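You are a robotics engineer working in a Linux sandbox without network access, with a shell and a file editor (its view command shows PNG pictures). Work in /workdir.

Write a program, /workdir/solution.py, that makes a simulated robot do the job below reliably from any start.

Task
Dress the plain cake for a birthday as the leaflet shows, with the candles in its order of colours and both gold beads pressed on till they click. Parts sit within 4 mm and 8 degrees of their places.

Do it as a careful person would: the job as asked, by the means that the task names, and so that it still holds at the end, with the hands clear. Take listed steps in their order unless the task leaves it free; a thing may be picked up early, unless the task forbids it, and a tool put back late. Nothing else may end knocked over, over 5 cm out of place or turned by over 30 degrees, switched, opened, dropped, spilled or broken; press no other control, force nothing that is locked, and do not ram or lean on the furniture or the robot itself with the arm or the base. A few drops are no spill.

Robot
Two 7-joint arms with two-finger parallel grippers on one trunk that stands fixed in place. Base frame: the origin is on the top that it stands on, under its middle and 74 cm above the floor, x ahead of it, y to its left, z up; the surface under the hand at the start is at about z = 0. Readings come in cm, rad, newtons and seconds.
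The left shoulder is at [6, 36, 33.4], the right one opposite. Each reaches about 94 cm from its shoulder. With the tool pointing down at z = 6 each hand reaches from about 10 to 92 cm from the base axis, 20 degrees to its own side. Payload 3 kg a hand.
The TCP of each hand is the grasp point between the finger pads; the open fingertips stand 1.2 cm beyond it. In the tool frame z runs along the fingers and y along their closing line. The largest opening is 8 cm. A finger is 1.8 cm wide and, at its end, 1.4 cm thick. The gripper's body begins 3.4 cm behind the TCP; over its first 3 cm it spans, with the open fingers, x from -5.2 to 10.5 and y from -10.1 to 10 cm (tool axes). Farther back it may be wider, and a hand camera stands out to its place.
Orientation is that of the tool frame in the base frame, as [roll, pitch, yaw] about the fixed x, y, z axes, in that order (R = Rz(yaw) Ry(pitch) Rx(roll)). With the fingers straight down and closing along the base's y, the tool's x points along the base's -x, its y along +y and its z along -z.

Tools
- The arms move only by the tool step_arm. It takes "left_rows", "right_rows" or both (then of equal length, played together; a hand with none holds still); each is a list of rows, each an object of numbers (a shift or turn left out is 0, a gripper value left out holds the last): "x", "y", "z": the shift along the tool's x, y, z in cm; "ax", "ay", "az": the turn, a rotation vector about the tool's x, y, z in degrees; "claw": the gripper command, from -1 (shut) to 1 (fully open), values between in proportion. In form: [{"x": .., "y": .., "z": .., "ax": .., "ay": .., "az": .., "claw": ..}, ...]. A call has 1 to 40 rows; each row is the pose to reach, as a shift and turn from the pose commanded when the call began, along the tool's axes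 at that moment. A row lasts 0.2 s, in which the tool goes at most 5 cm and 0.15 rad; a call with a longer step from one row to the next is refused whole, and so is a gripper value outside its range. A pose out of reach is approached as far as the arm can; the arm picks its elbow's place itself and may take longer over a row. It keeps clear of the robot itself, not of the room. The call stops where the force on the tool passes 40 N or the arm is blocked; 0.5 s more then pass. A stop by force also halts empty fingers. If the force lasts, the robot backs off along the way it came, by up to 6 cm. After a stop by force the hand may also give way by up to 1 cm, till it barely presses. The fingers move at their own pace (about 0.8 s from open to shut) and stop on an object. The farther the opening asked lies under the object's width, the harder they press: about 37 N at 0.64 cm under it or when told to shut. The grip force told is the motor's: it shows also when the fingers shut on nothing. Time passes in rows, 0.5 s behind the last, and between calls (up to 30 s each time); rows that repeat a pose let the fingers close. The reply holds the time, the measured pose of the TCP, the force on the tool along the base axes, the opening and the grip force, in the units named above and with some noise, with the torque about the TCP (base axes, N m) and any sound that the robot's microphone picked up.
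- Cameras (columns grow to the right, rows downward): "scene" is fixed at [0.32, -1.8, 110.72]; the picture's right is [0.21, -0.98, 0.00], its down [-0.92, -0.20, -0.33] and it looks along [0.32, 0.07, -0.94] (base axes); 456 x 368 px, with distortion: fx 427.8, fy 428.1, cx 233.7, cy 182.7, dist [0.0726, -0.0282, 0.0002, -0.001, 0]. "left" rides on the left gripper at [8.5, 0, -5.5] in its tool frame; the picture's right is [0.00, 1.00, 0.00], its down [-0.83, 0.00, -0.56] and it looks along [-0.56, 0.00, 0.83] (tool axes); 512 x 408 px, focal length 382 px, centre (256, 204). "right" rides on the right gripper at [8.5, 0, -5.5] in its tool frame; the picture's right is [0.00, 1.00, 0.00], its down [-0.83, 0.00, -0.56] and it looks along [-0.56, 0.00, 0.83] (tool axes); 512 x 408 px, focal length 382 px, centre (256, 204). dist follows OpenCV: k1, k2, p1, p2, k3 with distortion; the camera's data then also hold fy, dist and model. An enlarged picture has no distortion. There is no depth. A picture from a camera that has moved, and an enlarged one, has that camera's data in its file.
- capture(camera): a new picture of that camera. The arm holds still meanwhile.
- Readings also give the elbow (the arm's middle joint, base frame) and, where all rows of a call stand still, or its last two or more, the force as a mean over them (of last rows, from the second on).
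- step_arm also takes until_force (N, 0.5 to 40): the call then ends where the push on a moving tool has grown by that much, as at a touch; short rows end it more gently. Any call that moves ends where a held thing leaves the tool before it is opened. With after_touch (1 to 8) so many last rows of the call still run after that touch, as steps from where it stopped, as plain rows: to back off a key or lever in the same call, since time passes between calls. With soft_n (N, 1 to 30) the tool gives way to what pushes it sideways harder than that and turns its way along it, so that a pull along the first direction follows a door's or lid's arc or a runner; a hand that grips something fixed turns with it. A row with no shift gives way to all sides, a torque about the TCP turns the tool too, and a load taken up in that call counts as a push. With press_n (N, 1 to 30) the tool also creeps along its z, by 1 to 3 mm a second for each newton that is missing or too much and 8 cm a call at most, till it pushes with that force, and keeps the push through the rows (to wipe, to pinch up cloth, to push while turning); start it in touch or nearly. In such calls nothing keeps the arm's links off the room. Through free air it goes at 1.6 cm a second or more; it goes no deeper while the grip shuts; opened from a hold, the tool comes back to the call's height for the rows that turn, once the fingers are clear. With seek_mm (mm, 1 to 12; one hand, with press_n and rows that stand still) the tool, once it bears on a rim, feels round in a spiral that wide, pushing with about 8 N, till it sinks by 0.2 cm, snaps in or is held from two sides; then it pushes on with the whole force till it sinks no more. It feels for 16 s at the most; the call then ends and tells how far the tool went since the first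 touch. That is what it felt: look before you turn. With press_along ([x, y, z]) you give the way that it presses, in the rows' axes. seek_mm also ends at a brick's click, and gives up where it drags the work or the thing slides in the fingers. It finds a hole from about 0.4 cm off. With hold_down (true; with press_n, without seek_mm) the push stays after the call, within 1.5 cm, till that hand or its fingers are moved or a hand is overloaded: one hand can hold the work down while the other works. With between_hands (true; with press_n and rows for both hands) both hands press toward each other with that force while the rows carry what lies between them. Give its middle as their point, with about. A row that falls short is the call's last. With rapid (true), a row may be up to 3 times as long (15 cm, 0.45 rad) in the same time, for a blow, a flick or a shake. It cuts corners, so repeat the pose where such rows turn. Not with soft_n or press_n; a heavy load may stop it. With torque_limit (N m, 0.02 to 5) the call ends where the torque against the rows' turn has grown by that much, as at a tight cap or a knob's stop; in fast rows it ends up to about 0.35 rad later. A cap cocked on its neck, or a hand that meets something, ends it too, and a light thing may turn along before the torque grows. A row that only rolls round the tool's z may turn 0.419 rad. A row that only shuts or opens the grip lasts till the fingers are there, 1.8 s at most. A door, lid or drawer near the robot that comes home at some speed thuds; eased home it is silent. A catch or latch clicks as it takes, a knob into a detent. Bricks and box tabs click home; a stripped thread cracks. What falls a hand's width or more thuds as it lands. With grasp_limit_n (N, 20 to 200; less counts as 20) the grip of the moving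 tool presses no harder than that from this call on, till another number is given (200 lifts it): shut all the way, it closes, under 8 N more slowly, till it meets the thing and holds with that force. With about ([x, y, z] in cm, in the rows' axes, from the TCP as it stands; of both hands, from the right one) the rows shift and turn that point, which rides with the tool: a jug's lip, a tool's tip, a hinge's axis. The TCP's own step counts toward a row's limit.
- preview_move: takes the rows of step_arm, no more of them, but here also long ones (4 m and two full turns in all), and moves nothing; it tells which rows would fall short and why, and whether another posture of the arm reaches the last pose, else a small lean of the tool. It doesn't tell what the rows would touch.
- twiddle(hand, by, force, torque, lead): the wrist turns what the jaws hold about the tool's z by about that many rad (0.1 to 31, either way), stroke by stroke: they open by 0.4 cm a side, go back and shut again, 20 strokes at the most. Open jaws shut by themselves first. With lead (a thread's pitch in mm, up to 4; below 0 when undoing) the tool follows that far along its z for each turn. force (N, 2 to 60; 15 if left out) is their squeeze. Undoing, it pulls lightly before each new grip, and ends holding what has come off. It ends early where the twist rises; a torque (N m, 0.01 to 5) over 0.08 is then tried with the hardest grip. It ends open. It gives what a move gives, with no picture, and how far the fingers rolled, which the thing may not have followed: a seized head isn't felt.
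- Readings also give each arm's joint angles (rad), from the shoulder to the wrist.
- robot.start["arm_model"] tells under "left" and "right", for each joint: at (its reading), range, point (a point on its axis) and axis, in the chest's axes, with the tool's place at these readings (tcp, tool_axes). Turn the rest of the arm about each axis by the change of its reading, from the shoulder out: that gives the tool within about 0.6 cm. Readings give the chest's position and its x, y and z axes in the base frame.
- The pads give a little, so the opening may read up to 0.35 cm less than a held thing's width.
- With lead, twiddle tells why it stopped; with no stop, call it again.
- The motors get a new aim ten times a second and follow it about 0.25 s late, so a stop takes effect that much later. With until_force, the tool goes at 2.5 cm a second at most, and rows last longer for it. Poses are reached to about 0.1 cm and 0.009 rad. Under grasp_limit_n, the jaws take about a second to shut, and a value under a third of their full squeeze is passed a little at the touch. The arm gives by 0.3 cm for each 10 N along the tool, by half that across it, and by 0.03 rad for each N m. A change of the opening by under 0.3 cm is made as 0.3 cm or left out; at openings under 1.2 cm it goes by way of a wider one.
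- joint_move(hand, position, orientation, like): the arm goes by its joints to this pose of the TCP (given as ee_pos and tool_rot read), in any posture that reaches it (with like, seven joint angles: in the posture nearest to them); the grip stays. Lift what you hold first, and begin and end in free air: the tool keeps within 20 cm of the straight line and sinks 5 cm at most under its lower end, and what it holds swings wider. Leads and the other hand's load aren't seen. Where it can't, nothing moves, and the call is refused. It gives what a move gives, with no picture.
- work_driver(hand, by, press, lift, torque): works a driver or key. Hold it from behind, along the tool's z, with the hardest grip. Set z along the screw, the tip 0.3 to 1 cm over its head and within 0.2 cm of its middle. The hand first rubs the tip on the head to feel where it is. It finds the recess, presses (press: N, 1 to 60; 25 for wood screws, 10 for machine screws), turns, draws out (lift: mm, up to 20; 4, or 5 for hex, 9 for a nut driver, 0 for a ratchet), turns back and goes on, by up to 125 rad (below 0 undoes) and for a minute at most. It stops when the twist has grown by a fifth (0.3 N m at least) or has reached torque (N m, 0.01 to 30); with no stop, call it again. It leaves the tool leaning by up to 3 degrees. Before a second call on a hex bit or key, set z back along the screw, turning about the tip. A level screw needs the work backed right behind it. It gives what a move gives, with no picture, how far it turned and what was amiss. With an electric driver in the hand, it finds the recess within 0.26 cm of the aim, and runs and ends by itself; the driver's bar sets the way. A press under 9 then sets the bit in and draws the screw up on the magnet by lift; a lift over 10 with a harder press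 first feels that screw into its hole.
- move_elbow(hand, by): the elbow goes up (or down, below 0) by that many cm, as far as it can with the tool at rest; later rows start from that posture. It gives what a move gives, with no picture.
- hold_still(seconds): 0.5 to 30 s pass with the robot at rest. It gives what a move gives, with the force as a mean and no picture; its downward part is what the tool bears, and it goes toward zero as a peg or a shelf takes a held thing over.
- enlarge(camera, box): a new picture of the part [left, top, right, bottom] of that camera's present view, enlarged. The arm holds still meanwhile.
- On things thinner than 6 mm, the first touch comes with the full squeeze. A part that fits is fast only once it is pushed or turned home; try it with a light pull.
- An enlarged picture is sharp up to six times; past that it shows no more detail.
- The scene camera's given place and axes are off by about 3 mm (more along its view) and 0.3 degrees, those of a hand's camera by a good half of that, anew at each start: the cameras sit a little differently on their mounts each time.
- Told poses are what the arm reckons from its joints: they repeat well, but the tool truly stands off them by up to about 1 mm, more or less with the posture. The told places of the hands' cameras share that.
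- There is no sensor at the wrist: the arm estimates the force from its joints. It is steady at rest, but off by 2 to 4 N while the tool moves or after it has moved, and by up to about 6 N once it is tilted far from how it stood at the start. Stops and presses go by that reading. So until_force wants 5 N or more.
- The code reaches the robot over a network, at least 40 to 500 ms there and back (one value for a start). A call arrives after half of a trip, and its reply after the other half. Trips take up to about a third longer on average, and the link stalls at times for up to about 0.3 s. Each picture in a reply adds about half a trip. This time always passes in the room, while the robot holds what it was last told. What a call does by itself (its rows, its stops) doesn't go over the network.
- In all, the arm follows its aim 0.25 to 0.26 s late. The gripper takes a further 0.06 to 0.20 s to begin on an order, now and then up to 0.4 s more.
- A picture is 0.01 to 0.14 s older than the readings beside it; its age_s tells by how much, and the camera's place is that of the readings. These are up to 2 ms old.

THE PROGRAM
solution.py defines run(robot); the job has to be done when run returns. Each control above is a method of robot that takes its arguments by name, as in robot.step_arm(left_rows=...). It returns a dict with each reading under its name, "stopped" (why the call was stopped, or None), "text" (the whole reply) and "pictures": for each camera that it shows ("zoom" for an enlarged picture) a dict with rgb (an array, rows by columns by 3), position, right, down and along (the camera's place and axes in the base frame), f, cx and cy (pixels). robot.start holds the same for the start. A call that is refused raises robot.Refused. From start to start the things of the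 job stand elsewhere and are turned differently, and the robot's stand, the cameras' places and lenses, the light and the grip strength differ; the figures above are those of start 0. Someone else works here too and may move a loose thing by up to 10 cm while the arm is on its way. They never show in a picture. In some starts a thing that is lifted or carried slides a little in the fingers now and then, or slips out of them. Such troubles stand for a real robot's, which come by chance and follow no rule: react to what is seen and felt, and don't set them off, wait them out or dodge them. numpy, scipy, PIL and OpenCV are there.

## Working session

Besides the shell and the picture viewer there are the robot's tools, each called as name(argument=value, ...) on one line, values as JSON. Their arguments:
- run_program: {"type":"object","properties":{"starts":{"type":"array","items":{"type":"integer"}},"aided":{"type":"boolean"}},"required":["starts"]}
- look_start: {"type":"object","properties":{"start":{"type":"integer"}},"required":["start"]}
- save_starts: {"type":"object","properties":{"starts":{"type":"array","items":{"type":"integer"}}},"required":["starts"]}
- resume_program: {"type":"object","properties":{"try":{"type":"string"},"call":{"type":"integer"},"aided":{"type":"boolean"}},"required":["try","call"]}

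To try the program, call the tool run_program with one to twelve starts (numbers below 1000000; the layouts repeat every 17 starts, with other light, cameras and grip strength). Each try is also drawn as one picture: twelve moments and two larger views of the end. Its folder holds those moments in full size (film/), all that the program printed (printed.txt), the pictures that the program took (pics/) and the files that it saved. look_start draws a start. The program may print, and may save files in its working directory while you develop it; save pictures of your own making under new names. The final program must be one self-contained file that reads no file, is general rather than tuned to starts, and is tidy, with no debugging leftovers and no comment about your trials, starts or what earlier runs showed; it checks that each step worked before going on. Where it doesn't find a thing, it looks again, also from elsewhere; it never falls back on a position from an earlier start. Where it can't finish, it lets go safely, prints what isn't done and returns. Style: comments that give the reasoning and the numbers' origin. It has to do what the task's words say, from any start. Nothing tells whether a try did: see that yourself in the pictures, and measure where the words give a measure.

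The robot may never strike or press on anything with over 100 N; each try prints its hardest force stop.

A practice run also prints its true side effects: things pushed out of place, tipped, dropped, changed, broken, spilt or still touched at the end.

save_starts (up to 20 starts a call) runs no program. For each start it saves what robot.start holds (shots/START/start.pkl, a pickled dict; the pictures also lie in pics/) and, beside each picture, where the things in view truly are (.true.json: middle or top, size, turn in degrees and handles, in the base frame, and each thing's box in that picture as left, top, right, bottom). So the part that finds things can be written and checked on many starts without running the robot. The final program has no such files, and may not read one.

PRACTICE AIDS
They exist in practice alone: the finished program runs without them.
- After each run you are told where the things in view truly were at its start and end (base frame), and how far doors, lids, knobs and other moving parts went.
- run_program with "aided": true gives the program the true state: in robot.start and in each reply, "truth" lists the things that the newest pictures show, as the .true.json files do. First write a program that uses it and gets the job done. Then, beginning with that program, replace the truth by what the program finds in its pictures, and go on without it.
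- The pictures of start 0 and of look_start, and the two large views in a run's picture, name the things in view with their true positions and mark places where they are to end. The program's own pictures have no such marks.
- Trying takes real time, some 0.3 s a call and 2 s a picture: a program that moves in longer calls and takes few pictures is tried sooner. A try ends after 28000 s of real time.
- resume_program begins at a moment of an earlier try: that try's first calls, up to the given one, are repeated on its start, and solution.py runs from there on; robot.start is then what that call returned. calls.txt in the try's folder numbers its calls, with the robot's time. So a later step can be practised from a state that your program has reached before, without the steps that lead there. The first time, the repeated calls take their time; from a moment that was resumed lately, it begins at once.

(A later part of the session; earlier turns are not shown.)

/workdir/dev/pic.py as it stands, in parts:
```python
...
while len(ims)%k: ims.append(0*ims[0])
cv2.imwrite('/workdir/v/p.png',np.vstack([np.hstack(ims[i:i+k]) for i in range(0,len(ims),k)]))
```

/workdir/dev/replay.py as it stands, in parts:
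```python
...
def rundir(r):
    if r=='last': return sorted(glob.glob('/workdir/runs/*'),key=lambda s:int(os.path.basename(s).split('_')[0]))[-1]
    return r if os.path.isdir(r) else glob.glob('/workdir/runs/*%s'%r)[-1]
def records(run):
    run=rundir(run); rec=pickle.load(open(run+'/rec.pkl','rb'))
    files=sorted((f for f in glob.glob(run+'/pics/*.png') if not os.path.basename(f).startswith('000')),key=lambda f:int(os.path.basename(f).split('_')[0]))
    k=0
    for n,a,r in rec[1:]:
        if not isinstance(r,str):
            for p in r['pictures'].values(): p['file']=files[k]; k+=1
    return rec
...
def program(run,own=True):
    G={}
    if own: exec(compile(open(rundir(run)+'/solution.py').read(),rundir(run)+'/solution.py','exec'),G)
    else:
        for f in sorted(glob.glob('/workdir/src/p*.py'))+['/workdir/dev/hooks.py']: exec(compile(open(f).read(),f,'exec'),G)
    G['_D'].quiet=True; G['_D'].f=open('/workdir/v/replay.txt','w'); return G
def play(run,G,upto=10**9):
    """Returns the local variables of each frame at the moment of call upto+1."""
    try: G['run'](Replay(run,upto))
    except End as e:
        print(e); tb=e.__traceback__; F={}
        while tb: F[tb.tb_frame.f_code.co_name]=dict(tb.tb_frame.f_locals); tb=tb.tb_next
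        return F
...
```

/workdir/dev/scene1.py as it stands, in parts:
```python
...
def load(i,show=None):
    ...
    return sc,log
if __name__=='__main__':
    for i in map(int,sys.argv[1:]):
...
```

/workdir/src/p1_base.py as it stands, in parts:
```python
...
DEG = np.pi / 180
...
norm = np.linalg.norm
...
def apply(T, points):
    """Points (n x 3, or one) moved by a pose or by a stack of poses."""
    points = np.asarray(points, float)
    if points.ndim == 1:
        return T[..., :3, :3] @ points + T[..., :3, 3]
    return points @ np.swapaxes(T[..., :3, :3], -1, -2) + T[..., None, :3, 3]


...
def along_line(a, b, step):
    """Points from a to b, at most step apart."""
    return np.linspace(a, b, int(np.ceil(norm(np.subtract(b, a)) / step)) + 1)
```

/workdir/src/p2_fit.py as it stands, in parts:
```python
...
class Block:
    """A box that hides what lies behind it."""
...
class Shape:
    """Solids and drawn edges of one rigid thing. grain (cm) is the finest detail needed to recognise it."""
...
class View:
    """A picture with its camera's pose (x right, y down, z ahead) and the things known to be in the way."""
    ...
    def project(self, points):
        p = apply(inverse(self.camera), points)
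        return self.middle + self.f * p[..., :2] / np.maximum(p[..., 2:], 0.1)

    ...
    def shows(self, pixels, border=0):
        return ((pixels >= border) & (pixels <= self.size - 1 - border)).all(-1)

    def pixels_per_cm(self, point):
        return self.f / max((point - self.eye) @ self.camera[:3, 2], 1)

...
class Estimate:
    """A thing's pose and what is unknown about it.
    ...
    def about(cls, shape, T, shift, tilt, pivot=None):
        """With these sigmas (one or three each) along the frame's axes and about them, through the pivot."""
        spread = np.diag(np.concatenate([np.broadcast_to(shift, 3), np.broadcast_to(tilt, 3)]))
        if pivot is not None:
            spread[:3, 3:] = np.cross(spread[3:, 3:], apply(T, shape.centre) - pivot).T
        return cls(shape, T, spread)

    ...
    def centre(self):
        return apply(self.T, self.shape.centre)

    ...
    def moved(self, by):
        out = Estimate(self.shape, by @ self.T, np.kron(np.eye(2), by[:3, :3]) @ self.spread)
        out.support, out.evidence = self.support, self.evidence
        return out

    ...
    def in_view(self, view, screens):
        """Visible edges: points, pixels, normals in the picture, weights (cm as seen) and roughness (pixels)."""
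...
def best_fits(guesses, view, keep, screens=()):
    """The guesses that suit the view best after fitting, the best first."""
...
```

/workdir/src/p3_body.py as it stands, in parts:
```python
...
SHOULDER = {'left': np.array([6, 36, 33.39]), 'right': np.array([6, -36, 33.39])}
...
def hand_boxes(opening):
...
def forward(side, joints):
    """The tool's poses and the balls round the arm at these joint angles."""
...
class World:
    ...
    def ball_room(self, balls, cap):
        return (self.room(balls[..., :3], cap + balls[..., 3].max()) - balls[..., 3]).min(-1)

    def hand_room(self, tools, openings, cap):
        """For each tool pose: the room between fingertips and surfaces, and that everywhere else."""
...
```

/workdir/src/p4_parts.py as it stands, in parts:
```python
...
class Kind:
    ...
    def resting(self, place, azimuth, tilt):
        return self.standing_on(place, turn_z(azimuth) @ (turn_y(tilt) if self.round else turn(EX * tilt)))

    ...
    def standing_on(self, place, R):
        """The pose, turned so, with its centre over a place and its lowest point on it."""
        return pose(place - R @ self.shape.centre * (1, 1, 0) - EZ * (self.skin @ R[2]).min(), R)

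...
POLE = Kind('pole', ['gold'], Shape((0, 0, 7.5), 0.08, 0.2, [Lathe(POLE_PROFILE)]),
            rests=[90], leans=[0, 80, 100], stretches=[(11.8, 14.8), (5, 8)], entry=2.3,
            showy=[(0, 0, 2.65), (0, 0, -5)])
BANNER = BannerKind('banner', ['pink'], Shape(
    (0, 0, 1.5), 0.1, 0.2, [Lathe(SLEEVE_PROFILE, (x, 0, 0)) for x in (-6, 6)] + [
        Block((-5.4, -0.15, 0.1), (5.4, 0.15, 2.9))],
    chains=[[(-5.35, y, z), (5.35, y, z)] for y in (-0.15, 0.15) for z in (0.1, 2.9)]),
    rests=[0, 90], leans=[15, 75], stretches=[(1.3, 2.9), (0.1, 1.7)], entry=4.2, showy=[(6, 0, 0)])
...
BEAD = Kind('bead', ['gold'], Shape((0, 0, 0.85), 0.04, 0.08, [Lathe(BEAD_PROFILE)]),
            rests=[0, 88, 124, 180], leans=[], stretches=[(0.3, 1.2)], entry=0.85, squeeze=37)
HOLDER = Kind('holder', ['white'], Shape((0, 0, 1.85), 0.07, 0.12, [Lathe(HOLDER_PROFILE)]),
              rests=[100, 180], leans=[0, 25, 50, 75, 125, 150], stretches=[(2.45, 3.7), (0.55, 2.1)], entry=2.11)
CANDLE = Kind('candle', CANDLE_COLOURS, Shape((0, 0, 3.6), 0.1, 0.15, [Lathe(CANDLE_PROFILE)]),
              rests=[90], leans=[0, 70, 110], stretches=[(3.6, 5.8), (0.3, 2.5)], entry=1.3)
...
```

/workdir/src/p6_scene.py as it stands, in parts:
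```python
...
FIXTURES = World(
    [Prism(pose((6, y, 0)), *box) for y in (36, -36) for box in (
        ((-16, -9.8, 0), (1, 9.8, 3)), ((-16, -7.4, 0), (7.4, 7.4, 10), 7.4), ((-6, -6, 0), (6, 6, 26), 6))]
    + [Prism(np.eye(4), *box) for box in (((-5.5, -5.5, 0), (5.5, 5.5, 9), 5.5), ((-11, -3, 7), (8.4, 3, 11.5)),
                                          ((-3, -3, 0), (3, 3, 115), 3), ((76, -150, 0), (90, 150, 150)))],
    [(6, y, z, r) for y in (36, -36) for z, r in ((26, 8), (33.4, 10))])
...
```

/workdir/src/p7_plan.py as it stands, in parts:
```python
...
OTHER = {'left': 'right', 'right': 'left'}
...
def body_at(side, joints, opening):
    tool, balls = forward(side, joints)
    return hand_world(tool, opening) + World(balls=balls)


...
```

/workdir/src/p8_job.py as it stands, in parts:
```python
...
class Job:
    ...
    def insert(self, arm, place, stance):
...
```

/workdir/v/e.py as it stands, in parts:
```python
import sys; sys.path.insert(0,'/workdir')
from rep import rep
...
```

```bash
cd /workdir; cat > dev/fits.py <<'E'
"""Replays a run with its own program and collects every final fit: [(call, what, kindname, view, estimate, screens, truth)]"""
import sys; sys.path.insert(0,'/workdir')
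from dev.replay import *
def collect(run,upto=10**9):
    G=program(run,True); out=[]; D=G['_D']
    f0=G['Thing'].follow
    def follow(s,view,screens,*a,**k):
        r=f0(s,view,screens,*a,**k); out.append((D.n,'follow',getattr(getattr(s,'kind',0),'name','cake'),view,s.estimate,screens,D.truth,r)); return r
    G['Thing'].follow=follow
    s0=G['Job'].see_load
    def see(s,arm,view,screens):
        r=s0(s,arm,view,screens); out.append((D.n,'load',arm.part.kind.name,view,arm.held.moved(arm.tool),screens,D.truth,r)); return r
    G['Job'].see_load=see
    play(run,G,upto); return G,out
def overlay(view,e,screens=(),k=1.25,text='',crop=None):
    im=cv2.resize(np.ascontiguousarray(view.rgb[:,:,::-1]),None,fx=k,fy=k,interpolation=cv2.INTER_CUBIC)
    for p in e.in_view(view,screens)[1]: cv2.circle(im,tuple(np.round(((p+.5)*k-.5)*16).astype(int)),14,(0,0,255) if e.shape.reach<6 else (255,0,0),-1,cv2.LINE_AA,4)
    cv2.putText(im,text,(4,16),0,0.55,(255,0,0),2); return im
def sheet(ims,k=2):
    while len(ims)%k: ims=ims+[0*ims[0]]
    cv2.imwrite('/workdir/v/p.png',np.vstack([np.hstack(ims[i:i+k]) for i in range(0,len(ims),k)]))
if __name__=='__main__':
    want=[int(c) for c in sys.argv[2:]]; G,out=collect(sys.argv[1],max(want)); ims=[]; k=1.25 if len(want)<5 else 0.833
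    for c in want:
        es=[o for o in out if o[0]==c]; view=es[0][3]
        im=cv2.resize(np.ascontiguousarray(view.rgb[:,:,::-1]),None,fx=k,fy=k,interpolation=cv2.INTER_CUBIC)
        for o in es:
            for p in o[4].in_view(view,o[5])[1]: cv2.circle(im,tuple(np.round(((p+.5)*k-.5)*16).astype(int)),14,(0,160,0) if o[1]=='load' else (255,0,0),-1,cv2.LINE_AA,4)
        cv2.putText(im,str(c),(4,16),0,0.55,(0,0,255),2); ims.append(im)
    sheet(ims,2 if len(want)<5 else 3)
E
python3 dev/fits.py 027_start0 130 149 195 208
```

```text
banner: the banner did not go in
banner: the banner is not seen to sit right
end
```

View /workdir/v/p.png

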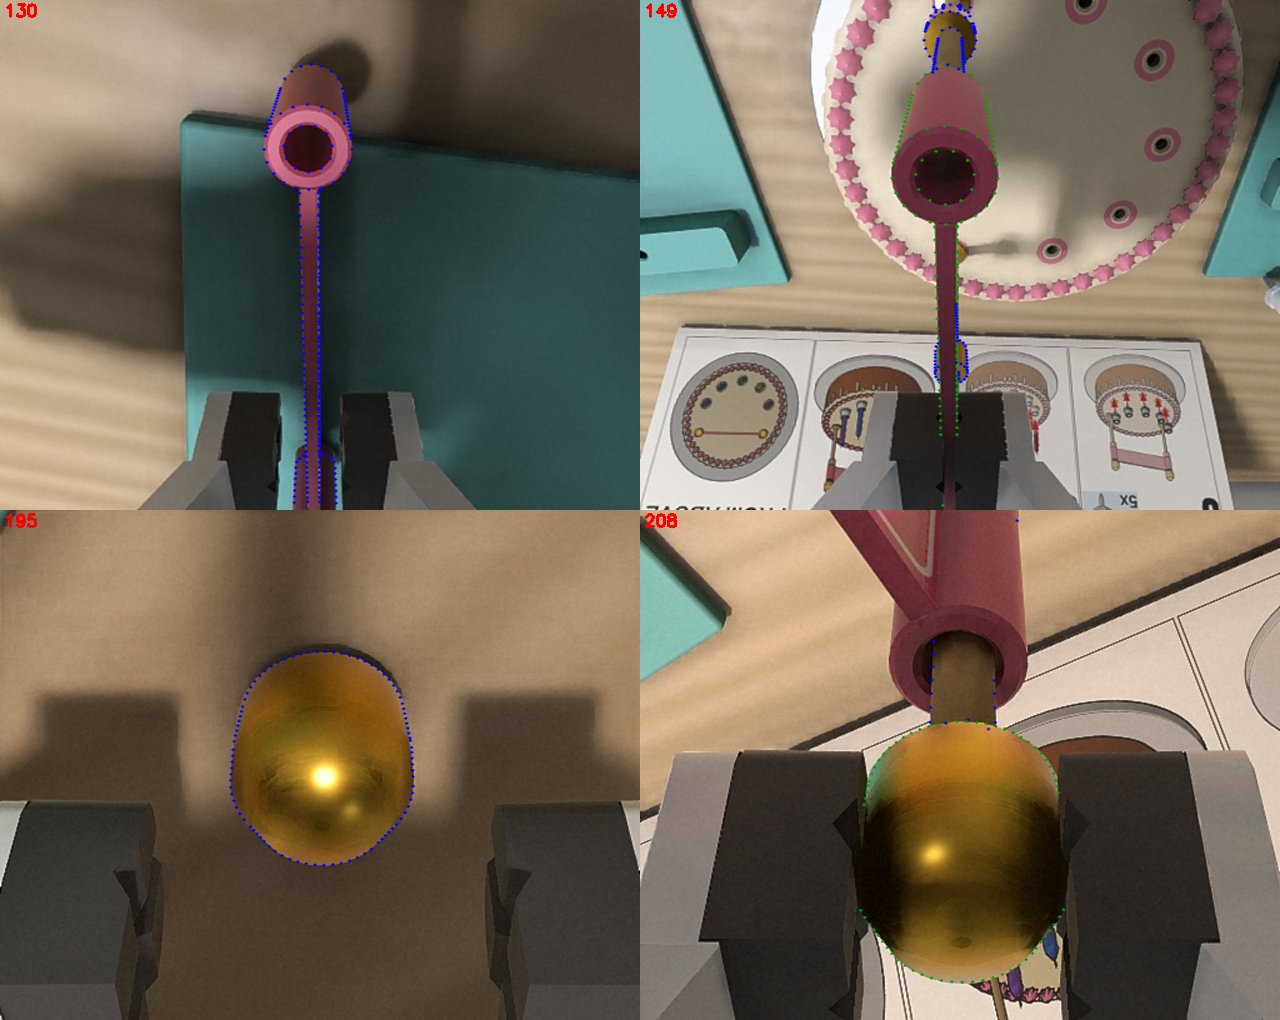

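```bash
cd /workdir; cat dev/refine.py | head -70; python3 - <<'E'
import sys; sys.path.insert(0,'/workdir')
from dev.replay import *
rec=records('027_start0')
for t in rec[0][2]['truth']: 
    if any(k in t['name'] for k in ('bead','banner','holder','red')): print(t)
E
```

```text
from lib import *
from scipy.spatial import cKDTree
def refine(make,p,sig,obs,iters=6,windows=(4,3,2,1.5,1.5,1.5),verbose=True,nuis=0.0,n_eff=30):
    """obs: list of [views, Estimate(prior), amounts]; returns p. nuis: per-view shift sigma"""
    p=np.array(p,float); p0=p.copy(); sig=np.array(sig,float); n=len(p)
    for o in obs:
        if len(o)<4: o.append(np.zeros((len(o[0]),3)))
    for it in range(iters):
        shape=make(p); pert=[make(p+np.eye(n)[j]*0.004) if sig[j]>0 else None for j in range(n)]
        H=np.diag(1/np.maximum(sig,1e-6)**2); g=-H@(p-p0); back=[]; sup=[]; rms=[]
        for o in obs:
            views,prior,am,sh=o; prior.shape=shape; e0=prior.changed(am); k=len(am); m=k+3*len(views)
            A=[];B=[];r=[];w=[]
            for iv,v in enumerate(views):
                e=Estimate(shape,shifted(e0.T,sh[iv]*nuis),e0.spread)
                mo,off,wt,cl,err=e.offsets(v,(),0,windows[min(it,len(windows)-1)])
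                pts,px,nm,_,_=e.in_view(v,())
                if not len(pts): continue
                rows=shape.visible_edges(e.T,v.eye,v.screens); rows=rows[v.shows(v.project(rows[:,:3]),3)]
                Js=np.zeros((len(pts),n))
                for j,s in enumerate(pert):
                    if s is None: continue
                    eye=apply(inverse(e.T),v.eye)
                    rr=np.vstack([s.drawn]+[q.edges(eye,s.step) for q in s.solids if isinstance(q,Lathe)])
                    q=apply(e.T,rr[:,:3]); d,idx=cKDTree(q).query(pts)
                    Js[:,j]=((v.project(q[idx])-px)*nm).sum(1)/0.004/err*(d<0.012)
                a=np.zeros((len(pts),m)); a[:,:k]=mo@prior.spread; a[:,k+3*iv:k+3*iv+3]=mo[:,:3]*nuis
                A.append(a);B.append(Js);r.append(off);w.append(n_eff*wt*cl/wt.sum())
            A,B,r,w=np.vstack(A),np.vstack(B),np.concatenate(r),np.concatenate(w)
            width=windows[min(it,len(windows)-1)]*1.5
            w0=w.sum(); w=w/(1+(r/width)**2)**2; sup.append(w.sum()/n_eff/len(views)); rms.append(np.sqrt((w*r*r).sum()/w.sum()))
            x=np.r_[am,sh.ravel()]
            Hi=np.linalg.inv(A.T*w@A+np.eye(m)); ga=A.T@(w*r)-x; C=A.T*w@B
            H+=B.T*w@B-C.T@Hi@C; g+=B.T@(w*r)-C.T@Hi@ga; back.append((Hi,ga,C,k))
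        dp=np.linalg.solve(H,g); p+=dp
        for o,(Hi,ga,C,k) in zip(obs,back):
            d=Hi@(ga-C@dp); o[2]=o[2]+d[:k]; o[3]=o[3]+d[k:].reshape(-1,3)
        if verbose: print(it,'support %.3f rms %.2f'%(np.mean(sup),np.mean(rms)),'max dp %.4f'%np.abs(dp).max())
    for o in obs: o[1].shape=make(p)
    return p,np.sqrt(np.diag(np.linalg.inv(H)))
a=np.arctan2(0.5625,0.8268)
MOUNT=pose((8.51,0,-5.555),np.stack([EY,[-np.cos(a),0,-np.sin(a)],[-np.sin(a),0,np.cos(a)]],1))
def tview(p,M=MOUNT): return View(p['rgb'],M,p['f'],(p['cx']-.5,p['cy']-.5))
{'name': 'candle holder', 'centre': [42.9, 35.9, 1.9], 'size': [2.1, 2.1, 3.7], 'yaw': -160.0, 'tilt': 99, 'foot_top_z': [0.1, 3.7]}
{'name': 'red candle', 'centre': [38.5, 27.1, 4.4], 'size': [1.0, 1.0, 7.2], 'yaw': -90.0, 'tilt': 0, 'foot_top_z': [0.8, 8.0]}
{'name': 'candle holder', 'centre': [45.7, 39.6, 2.7], 'size': [2.1, 2.1, 3.7], 'yaw': -57.0, 'tilt': 0, 'foot_top_z': [0.8, 4.5]}
{'name': 'candle holder', 'centre': [29.2, 48.9, 1.9], 'size': [2.1, 2.1, 3.7], 'yaw': -16.0, 'tilt': 180, 'foot_top_z': [0.0, 3.7]}
{'name': 'candle holder', 'centre': [32.0, 24.9, 1.9], 'size': [2.1, 2.1, 3.7], 'yaw': 97.0, 'tilt': 100, 'foot_top_z': [0.2, 3.6]}
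{'name': 'candle holder', 'centre': [46.3, 23.3, 2.7], 'size': [2.1, 2.1, 3.7], 'yaw': -150.0, 'tilt': 0, 'foot_top_z': [0.8, 4.5]}
{'name': 'banner pole', 'centre': [43.3, -19.6, 8.4], 'size': [1.5, 1.5, 15.0], 'yaw': -83.0, 'tilt': 0, 'foot_top_z': [0.9, 15.9]}
{'name': 'banner pole', 'centre': [44.6, -29.6, 8.4], 'size': [1.5, 1.5, 15.0], 'yaw': -83.0, 'tilt': 0, 'foot_top_z': [0.9, 15.9]}
{'name': 'birthday banner', 'centre': [31.2, -35.1, 2.3], 'size': [13.3, 1.3, 3.0], 'yaw': 15.0, 'tilt': 0, 'foot_top_z': [0.8, 3.8]}
{'name': 'pole bead', 'centre': [20.5, -20.1, 0.9], 'size': [1.7, 1.7, 1.7], 'yaw': 62.0, 'tilt': 0, 'foot_top_z': [0.0, 1.7]}
{'name': 'pole bead', 'centre': [46.7, -39.4, 0.9], 'size': [1.7, 1.7, 1.7], 'yaw': 80.0, 'tilt': 180, 'foot_top_z': [0.0, 1.7]}
```

```bash
cd /workdir; cat > dev/views.py <<'E'
"""Collects (call, side, rgb file, camera, f, middle, tool, opening, held?, truth) of a run -> data/V<run>.pkl"""
import sys; sys.path.insert(0,'/workdir')
from dev.replay import *
def gather(run):
    rec=records(run); G=program(run,True); D=G['_D']; out=[]; v0=G['Arm'].view_of
    def view_of(s,p):
        v=v0(s,p)
        if D.n: out.append(dict(call=D.n,side=s.side,file=p['file'],camera=v.camera,f=v.f,middle=v.middle,tool=s.tool,opening=float(s.opening),held=s.part is not None,truth=D.truth))
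        return v
    G['Arm'].view_of=view_of
    play(run,G); pickle.dump(out,open('/workdir/data/V%s.pkl'%os.path.basename(rundir(run)),'wb')); print(run,len(out))
if __name__=='__main__':
    for r in sys.argv[1:]: gather(r)
E
python3 dev/views.py 027_start0 | tail -1 & python3 dev/views.py 023_start0 | tail -1; wait
cat > dev/calib.py <<'E'
import sys; sys.path.insert(0,'/workdir'); sys.path.insert(0,'/workdir/dev')
from refine import *
NAMES={'pole bead':BEAD,'birthday banner':BANNER,'banner pole':POLE,'candle holder':HOLDER}
def mkview(d):
    return View(cv2.imread(d['file'])[:,:,::-1].copy(),d['camera'],d['f'],d['middle'],[(Shape((0,0,-5),1,1,[Block(*b) for b in hand_boxes(d['opening'])[:8]]),d['tool'])])
def kind_of(t): return NAMES.get(t['name'],CANDLE if t['name'].endswith('candle') else None)
def samples(kind,far=30,pat='*'):
    out=[]
    for f in sorted(glob.glob('/workdir/data/V%s.pkl'%pat)):
        for d in pickle.load(open(f,'rb')):
            if d['held']: continue
            for t in d['truth']:
                if kind_of(t) is not kind: continue
                c=np.array(t['centre']); foot=t['foot_top_z'][0]
                if norm(c-d['camera'][:3,3])>far or c[2]>25: continue
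                v=mkview(d)
                if not v.shows(v.project(c),10) or v.pixels_per_cm(c)<20: continue
                tilt=t.get('tilt',0); 
                if tilt in(0,180) or kind is BEAD:
                    base=min((0,0.8,0.9,5.2,5.39,7.8,16.0,19.35),key=lambda z:abs(z-foot))
                    if abs(base-foot)>0.12: continue
                else: base=0.8 if foot>0.5 else 0 
                az=[t['yaw']*DEG] if not kind.round else np.arange(0,360,15 if 5<tilt<175 else 360)*DEG
                gs=[Estimate.about(kind.shape,kind.resting(np.array([c[0],c[1],base]),a,tilt*DEG),(0.15,0.15,0.2),np.array([1,1,6])*DEG) for a in az]
                fit=best_fits(gs,v,3)[0]
                if fit.support<0.55: continue
                z=apply(kind.standing_on(np.array([0,0,base]),fit.T[:3,:3]),kind.shape.centre)[2] if 5<tilt<175 else base+kind.shape.centre[2]
                out.append((f[-14:-4],d['call'],v,fit,z,c,tilt))
    return out
if __name__=='__main__':
    for kind in (BEAD,BANNER,POLE,HOLDER,CANDLE):
        if sys.argv[1:] and kind.name not in sys.argv: continue
        R=[]
        for f,call,v,fit,z,c,tilt in samples(kind):
            ray=fit.centre-v.eye; k=(z-v.eye[2])/ray[2]; R.append((k-1)*100)
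            if 'v' in sys.argv: print(kind.name,f,call,'t',tilt,'d %.0f px/cm %.0f s %.2f dz %.2f ratio %.1f%%'%(norm(ray),v.pixels_per_cm(c),fit.support,fit.centre[2]-z,R[-1]),(v.eye+ray*k-c)[:2])
        print(kind.name,len(R),'mean %.2f sd %.2f'%(np.mean(R),np.std(R)))
E
python3 dev/calib.py bead banner pole v
```

```text
027_start0 119
023_start0 49
bead 027_start0 182 t 0 d 22 px/cm 52 s 0.97 dz 0.29 ratio 1.3% [-0.002 -0.038]
bead 027_start0 189 t 0 d 21 px/cm 68 s 0.79 dz 0.28 ratio 1.7% [ 0.042 -0.087]
bead 027_start0 193 t 0 d 14 px/cm 87 s 0.77 dz 0.25 ratio 2.2% [0.007 0.008]
bead 027_start0 195 t 0 d 11 px/cm 84 s 0.75 dz 0.22 ratio 2.5% [-0.009  0.005]
bead 027_start0 230 t 0 d 13 px/cm 70 s 0.75 dz 0.22 ratio 2.0% [-0.036 -0.08 ]
bead 027_start0 235 t 0 d 22 px/cm 51 s 0.91 dz 0.13 ratio 0.6% [-0.035 -0.102]
bead 027_start0 240 t 0 d 21 px/cm 68 s 0.67 dz 0.17 ratio 1.1% [-0.002 -0.071]
bead 027_start0 246 t 0 d 14 px/cm 86 s 0.78 dz 0.22 ratio 1.7% [-0.046 -0.098]
bead 027_start0 248 t 0 d 12 px/cm 82 s 0.71 dz 0.20 ratio 2.1% [-0.029 -0.104]
bead 027_start0 304 t 180 d 22 px/cm 51 s 0.90 dz 0.28 ratio 1.3% [ 0.014 -0.086]
bead 027_start0 307 t 180 d 22 px/cm 68 s 0.81 dz 0.20 ratio 1.2% [ 0.028 -0.08 ]
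bead 027_start0 311 t 180 d 14 px/cm 81 s 0.76 dz 0.20 ratio 1.7% [ 0.029 -0.085]
bead 027_start0 313 t 180 d 12 px/cm 81 s 0.87 dz 0.15 ratio 1.8% [ 0.042 -0.105]
bead 13 mean 1.63 sd 0.51
banner 023_start0 128 t 0 d 30 px/cm 22 s 0.91 dz -0.00 ratio -0.0% [ 0.029 -0.033]
banner 023_start0 134 t 0 d 30 px/cm 24 s 0.66 dz 0.17 ratio 0.8% [-0.018 -0.152]
banner 023_start0 141 t 0 d 14 px/cm 26 s 0.82 dz 0.05 ratio 0.4% [ 0.021 -0.037]
banner 023_start0 143 t 0 d 12 px/cm 33 s 0.87 dz 0.24 ratio 2.9% [-0.16  -0.095]
banner 027_start0 128 t 0 d 14 px/cm 26 s 0.75 dz 0.08 ratio 0.6% [ 0.037 -0.07 ]
banner 027_start0 130 t 0 d 12 px/cm 32 s 0.86 dz 0.32 ratio 3.8% [ 0.249 -0.01 ]
banner 027_start0 169 t 0 d 17 px/cm 23 s 0.76 dz 0.12 ratio 0.8% [-0.059 -0.001]
banner 027_start0 174 t 0 d 30 px/cm 22 s 0.79 dz -0.00 ratio -0.0% [-0.017  0.003]
banner 027_start0 177 t 0 d 30 px/cm 24 s 0.78 dz 0.12 ratio 0.5% [-0.054 -0.032]
banner 9 mean 1.11 sd 1.27
pole 023_start0 73 t 0 d 19 px/cm 36 s 0.75 dz -0.11 ratio -0.7% [ 0.016 -0.063]
pole 023_start0 75 t 0 d 17 px/cm 33 s 0.80 dz -0.12 ratio -0.8% [ 0.02  -0.061]
pole 023_start0 97 t 0 d 19 px/cm 34 s 0.79 dz -0.12 ratio -0.7% [ 0.013 -0.068]
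pole 023_start0 101 t 0 d 19 px/cm 37 s 0.80 dz -0.11 ratio -0.7% [-0.026  0.032]
pole 023_start0 103 t 0 d 17 px/cm 34 s 0.82 dz -0.14 ratio -0.9% [-0.063  0.003]
pole 023_start0 125 t 0 d 19 px/cm 33 s 0.74 dz -0.12 ratio -0.7% [ 0.02  -0.024]
pole 027_start0 74 t 0 d 19 px/cm 37 s 0.76 dz -0.06 ratio -0.4% [ 0.029 -0.044]
pole 027_start0 76 t 0 d 17 px/cm 33 s 0.72 dz -0.14 ratio -0.9% [ 0.041 -0.068]
pole 027_start0 94 t 0 d 19 px/cm 34 s 0.80 dz -0.14 ratio -0.8% [ 0.046 -0.077]
pole 027_start0 98 t 0 d 19 px/cm 36 s 0.78 dz -0.10 ratio -0.6% [-0.032  0.006]
pole 027_start0 100 t 0 d 17 px/cm 33 s 0.81 dz -0.12 ratio -0.8% [-0.044  0.003]
pole 027_start0 119 t 0 d 19 px/cm 32 s 0.71 dz -0.11 ratio -0.6% [-0.028 -0.002]
pole 12 mean -0.72 sd 0.15
```

```bash
cd /workdir; cat > dev/refs.py <<'E'
import sys; sys.path.insert(0,'/workdir')
from dev.lib import *
from dev.replay import *
def moves(run):
  rec=pickle.load(open(rundir(run)+'/rec.pkl','rb')); cur={}; w={}
  for i,(n,a,r) in enumerate(rec):
    if n=='joint_move': yield i,a['hand'],cur[a['hand']],np.array(a['like']),cur[OTHER[a['hand']]],w[a['hand']],isinstance(r,str),None if isinstance(r,str) else np.array(r[a['hand']+'_joint angles'])
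    if not isinstance(r,str) and 'left_ee_pos' in r:
        for s in SHOULDER: cur[s]=np.array(r[s+'_joint angles']); w[s]=r[s+'_gripper_width']
if __name__=='__main__':
  for run in sys.argv[1:]:
    M=list(moves(run))
    for k,(i,s,a,b,o,w,ref,got) in enumerate(M):
        if not any(m[6] for m in M[max(k-2,0):k+1]): continue
        st=along_line(a,b,0.02); T,B=forward(s,st); p=T[:,:3,3]
        dev=norm(p-np.linspace(p[0],p[-1],len(p)),axis=1).max()
        ow=body_at(OTHER[s],o,4); oth=min(ow.hand_room(T,w,30).min(),ow.ball_room(B,30).min())
        fx=FIXTURES.hand_room(T,w,30).min(); fb=FIXTURES.ball_room(B[:,3:],30).min()
        print(i,'REF' if ref else 'ok ',s[0],'w%.1f dev %4.1f oth %4.1f fix %4.1f %4.1f'%(w,dev,oth,fx,fb),p[0].round(),p[-1].round(),a.round(2),b.round(2))
E
python3 dev/refs.py 027_start0
```

```text
136 REF r w0.2 dev  9.5 oth  7.1 fix  7.1  8.3 [ 31. -35.   8.] [ 44. -59.  39.] [-0.94  0.33  1.21  2.75  2.23 -0.4  -2.29] [-0.22 -0.65 -0.3   2.8   0.62  0.23 -0.22]
137 REF r w0.2 dev  3.4 oth  7.1 fix  7.1  8.3 [ 31. -35.   8.] [ 45. -53.  21.] [-0.94  0.33  1.21  2.75  2.23 -0.4  -2.29] [-0.58 -0.16  0.46  2.78  1.43 -0.08 -1.26]
138 ok  r w0.2 dev  1.0 oth  7.1 fix  7.1  8.8 [ 31. -35.   8.] [ 39. -45.  12.] [-0.94  0.33  1.21  2.75  2.23 -0.4  -2.29] [-0.76  0.09  0.83  2.76  1.83 -0.24 -1.77]
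139 ok  r w0.2 dev  0.7 oth 10.1 fix 10.1  8.3 [ 39. -45.  12.] [ 45. -53.  21.] [-0.74  0.08  0.81  2.77  1.83 -0.24 -1.77] [-0.58 -0.16  0.46  2.78  1.43 -0.08 -1.26]
260 REF l w2.4 dev  0.6 oth -3.7 fix 21.7 20.0 [38.  5. 60.] [38.  5. 48.] [ 0.68 -0.04 -0.14  1.44  0.49  2.13  0.98] [ 0.55 -0.13  0.01  1.85  0.44  1.84  0.85]
261 ok  l w2.4 dev  0.1 oth  0.5 fix 21.7 20.0 [38.  5. 60.] [38.  5. 54.] [ 0.68 -0.04 -0.14  1.44  0.49  2.13  0.98] [ 0.62 -0.09 -0.06  1.65  0.47  1.98  0.92]
262 REF l w2.4 dev  0.1 oth -3.6 fix 21.6 19.9 [38.  5. 54.] [38.  5. 48.] [ 0.68 -0.09 -0.12  1.65  0.47  1.98  0.92] [ 0.55 -0.13  0.01  1.85  0.44  1.84  0.85]
264 ok  l w2.4 dev  8.7 oth  0.4 fix 18.5 17.8 [38.  5. 54.] [30. 52. 52.] [ 0.68 -0.09 -0.12  1.65  0.46  1.98  0.92] [-0.47 -0.58 -0.04  2.11 -0.1   1.96 -0.22]
265 ok  l w2.4 dev  0.4 oth 30.0 fix 14.8 17.9 [30. 52. 52.] [30. 52. 40.] [-0.45 -0.58 -0.05  2.11 -0.1   1.96 -0.22] [-0.45 -0.62 -0.07  2.44 -0.11  1.67 -0.19]
273 REF l w2.4 dev  0.6 oth -3.6 fix 21.7 20.1 [38.  5. 60.] [38.  5. 48.] [ 0.69 -0.05 -0.14  1.45  0.49  2.12  0.98] [ 0.55 -0.13  0.01  1.85  0.44  1.84  0.85]
275 ok  l w2.4 dev  8.8 oth  4.8 fix 18.6 18.1 [38.  5. 60.] [30. 52. 52.] [ 0.68 -0.05 -0.14  1.45  0.49  2.12  0.98] [-0.47 -0.58 -0.04  2.11 -0.1   1.96 -0.22]
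276 ok  l w2.4 dev  0.4 oth 30.0 fix 14.8 17.9 [30. 52. 52.] [30. 52. 40.] [-0.45 -0.58 -0.05  2.1  -0.1   1.96 -0.22] [-0.45 -0.62 -0.07  2.44 -0.11  1.67 -0.19]
283 REF l w2.4 dev  8.6 oth -3.3 fix 14.8 17.9 [30. 52. 40.] [38.  5. 48.] [-0.45 -0.62 -0.07  2.44 -0.11  1.67 -0.19] [ 0.55 -0.13  0.01  1.85  0.44  1.84  0.85]
284 ok  l w2.4 dev  2.1 oth 13.7 fix 14.8 17.9 [30. 52. 40.] [42. 32. 44.] [-0.45 -0.62 -0.07  2.44 -0.11  1.67 -0.19] [ 0.05 -0.38 -0.03  2.14  0.17  1.75  0.33]
285 REF l w2.4 dev  2.3 oth -3.3 fix 18.8 18.3 [42. 32. 44.] [38.  5. 48.] [ 0.05 -0.38 -0.03  2.14  0.17  1.75  0.33] [ 0.55 -0.13  0.01  1.85  0.44  1.84  0.85]
286 ok  l w2.4 dev  0.6 oth  6.3 fix 18.8 18.3 [42. 32. 44.] [42. 18. 46.] [ 0.05 -0.38 -0.03  2.14  0.17  1.75  0.33] [ 0.3  -0.26 -0.01  2.    0.3   1.79  0.59]
287 REF l w2.4 dev  0.6 oth -3.3 fix 19.0 18.4 [42. 18. 46.] [38.  5. 48.] [ 0.28 -0.26  0.01  2.    0.31  1.79  0.58] [ 0.55 -0.13  0.01  1.85  0.44  1.84  0.85]
289 ok  l w2.4 dev  4.8 oth  6.3 fix 14.8 17.9 [42. 18. 46.] [30. 52. 40.] [ 0.28 -0.26  0.01  2.    0.31  1.79  0.58] [-0.45 -0.62 -0.07  2.44 -0.11  1.67 -0.19]
291 ok  r w1.5 dev  4.6 oth 24.3 fix 11.1 17.5 [40.  0. 26.] [ 59. -20.  37.] [ 0.67 -0.11  0.17  2.45 -0.16  0.66 -2.36] [ 0.04 -0.24  0.32  2.46  1.14  0.21 -1.81]
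292 REF r w1.5 dev 10.9 oth  4.9 fix  4.9  5.5 [ 59. -20.  37.] [ 16. -18.   6.] [ 0.04 -0.24  0.32  2.46  1.12  0.22 -1.8 ] [-0.02  0.47  1.22  2.81  2.22 -0.42 -1.43]
293 ok  r w1.5 dev  2.9 oth 11.9 fix 11.0 12.7 [ 59. -20.  37.] [ 42. -14.  13.] [ 0.04 -0.24  0.32  2.46  1.12  0.22 -1.8 ] [ 0.01  0.11  0.77  2.64  1.67 -0.1  -1.61]
294 ok  r w1.6 dev  2.9 oth  4.8 fix  4.8  5.5 [ 42. -14.  13.] [ 16. -18.   6.] [ 0.06  0.1   0.72  2.64  1.64 -0.09 -1.58] [-0.02  0.47  1.22  2.81  2.22 -0.42 -1.43]
365 REF r w2.4 dev 16.1 oth  5.3 fix  5.3  6.2 [ 30. -52.  40.] [ 35. -26.   7.] [-0.45 -0.63 -0.06  2.44 -0.11  1.66 -0.19] [ 1.67  0.17 -1.35  2.85 -2.    0.17 -2.96]
366 ok  r w2.4 dev  4.9 oth 18.5 fix 14.7 12.9 [ 30. -52.  40.] [ 46. -47.  21.] [-0.45 -0.63 -0.06  2.44 -0.11  1.66 -0.19] [ 0.61 -0.23 -0.71  2.65 -1.06  0.92 -1.58]
367 REF r w2.4 dev  5.7 oth  5.3 fix  5.3  6.2 [ 46. -47.  21.] [ 35. -26.   7.] [ 0.56 -0.22 -0.66  2.65 -1.05  0.91 -1.58] [ 1.67  0.17 -1.35  2.85 -2.    0.17 -2.96]
368 ok  r w2.4 dev  1.4 oth  8.8 fix  8.8  9.0 [ 46. -47.  21.] [ 45. -34.  12.] [ 0.56 -0.22 -0.66  2.65 -1.05  0.91 -1.58] [ 1.11 -0.02 -1.    2.75 -1.53  0.54 -2.27]
369 REF r w2.4 dev  1.6 oth  5.3 fix  5.3  6.2 [ 45. -34.  12.] [ 35. -26.   7.] [ 0.99 -0.02 -0.88  2.75 -1.53  0.54 -2.26] [ 1.67  0.17 -1.35  2.85 -2.    0.17 -2.96]
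370 ok  r w2.4 dev  0.4 oth  6.2 fix  6.2  7.4 [ 45. -34.  12.] [ 41. -29.   9.] [ 0.99 -0.02 -0.88  2.75 -1.53  0.54 -2.26] [ 1.33  0.08 -1.12  2.8  -1.77  0.36 -2.61]
371 REF r w2.4 dev  0.5 oth  5.3 fix  5.3  6.2 [ 41. -29.   9.] [ 35. -26.   7.] [ 1.24  0.06 -1.02  2.81 -1.78  0.37 -2.6 ] [ 1.67  0.17 -1.35  2.85 -2.    0.17 -2.96]
372 ok  r w2.4 dev  0.1 oth  5.5 fix  5.5  6.7 [ 41. -29.   9.] [ 38. -27.   8.] [ 1.24  0.06 -1.02  2.81 -1.78  0.37 -2.6 ] [ 1.45  0.12 -1.19  2.83 -1.89  0.27 -2.78]
373 REF r w2.4 dev  0.1 oth  5.2 fix  5.2  6.2 [ 37. -27.   8.] [ 35. -26.   7.] [ 1.39  0.1  -1.13  2.83 -1.89  0.29 -2.79] [ 1.67  0.17 -1.35  2.85 -2.    0.17 -2.96]
374 ok  r w2.4 dev  2.2 oth  5.5 fix  5.5  6.6 [ 37. -27.   8.] [ 35. -14.  15.] [ 1.39  0.1  -1.13  2.83 -1.89  0.29 -2.79] [ 1.56  0.17 -1.19  2.57 -2.25 -0.43 -3.3 ]
375 ok  r w2.4 dev  0.7 oth  9.2 fix  4.2  6.6 [ 35. -14.  15.] [ 19. -16.  11.] [ 1.5   0.16 -1.13  2.56 -2.27 -0.42 -3.28] [ 1.9   0.15 -1.35  2.83 -2.25 -0.43 -3.5 ]
428 REF l w2.8 dev  8.5 oth -3.7 fix 14.7 17.8 [30. 52. 40.] [38.  5. 48.] [-0.46 -0.63 -0.06  2.44 -0.11  1.66 -0.19] [ 0.55 -0.13  0.01  1.85  0.44  1.84  0.85]
429 ok  l w2.8 dev  2.1 oth 11.8 fix 14.7 17.8 [30. 52. 40.] [42. 32. 44.] [-0.46 -0.63 -0.06  2.44 -0.11  1.66 -0.19] [ 0.05 -0.38 -0.03  2.15  0.17  1.75  0.33]
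430 REF l w2.8 dev  2.3 oth -3.8 fix 18.9 18.4 [42. 32. 44.] [38.  5. 48.] [ 0.04 -0.39 -0.03  2.15  0.17  1.74  0.33] [ 0.55 -0.13  0.01  1.85  0.44  1.84  0.85]
431 ok  l w2.8 dev  0.6 oth  3.6 fix 18.9 18.4 [42. 32. 44.] [42. 18. 46.] [ 0.04 -0.39 -0.03  2.15  0.17  1.74  0.33] [ 0.3  -0.26 -0.01  2.    0.3   1.79  0.59]
432 REF l w2.8 dev  0.6 oth -3.7 fix 19.0 18.5 [42. 18. 46.] [38.  5. 48.] [ 0.28 -0.26  0.01  2.    0.3   1.79  0.58] [ 0.55 -0.13  0.01  1.85  0.44  1.84  0.85]
434 ok  l w2.8 dev  4.7 oth  3.6 fix 14.8 17.9 [42. 18. 46.] [30. 52. 40.] [ 0.28 -0.26  0.01  2.    0.3   1.79  0.58] [-0.45 -0.62 -0.07  2.44 -0.11  1.67 -0.19]
436 ok  r w1.6 dev  2.6 oth 21.5 fix 21.5 15.0 [29.  0. 25.] [29. -0. 25.] [ 0.53  0.12  0.35  2.13  0.29  1.52 -2.72] [-0.39 -0.2   1.13  2.39  0.77  1.33 -2.48]
449 REF r w1.6 dev  6.8 oth 21.9 fix  8.8  3.5 [29. -0. 37.] [27.  0. 25.] [-0.26 -0.39  0.89  2.22  0.79  1.68 -2.4 ] [ 0.35 -0.53  0.89  2.78 -0.45  0.5   1.58]
450 ok  r w1.6 dev  2.0 oth 26.3 fix 16.0  8.7 [29. -0. 37.] [31. -5. 28.] [-0.26 -0.39  0.89  2.22  0.79  1.68 -2.4 ] [ 0.04 -0.46  0.89  2.5   0.17  1.09 -0.41]
451 ok  r w1.6 dev  2.1 oth 21.9 fix  8.8  3.5 [31. -5. 28.] [27.  0. 25.] [ 0.04 -0.46  0.89  2.5   0.16  1.09 -0.41] [ 0.35 -0.53  0.89  2.78 -0.45  0.5   1.58]
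```

```bash
cd /workdir; ls; wc -l src/*
```

```text
build.py
data
dev
last.sh
mont.py
pics
rep.py
runs
shots
solution.py
src
start0
v
    88 src/p1_base.py
   333 src/p2_fit.py
   208 src/p3_body.py
   251 src/p4_parts.py
   154 src/p5_arm.py
   268 src/p6_scene.py
   408 src/p7_plan.py
   506 src/p8_job.py
  2216 total
```

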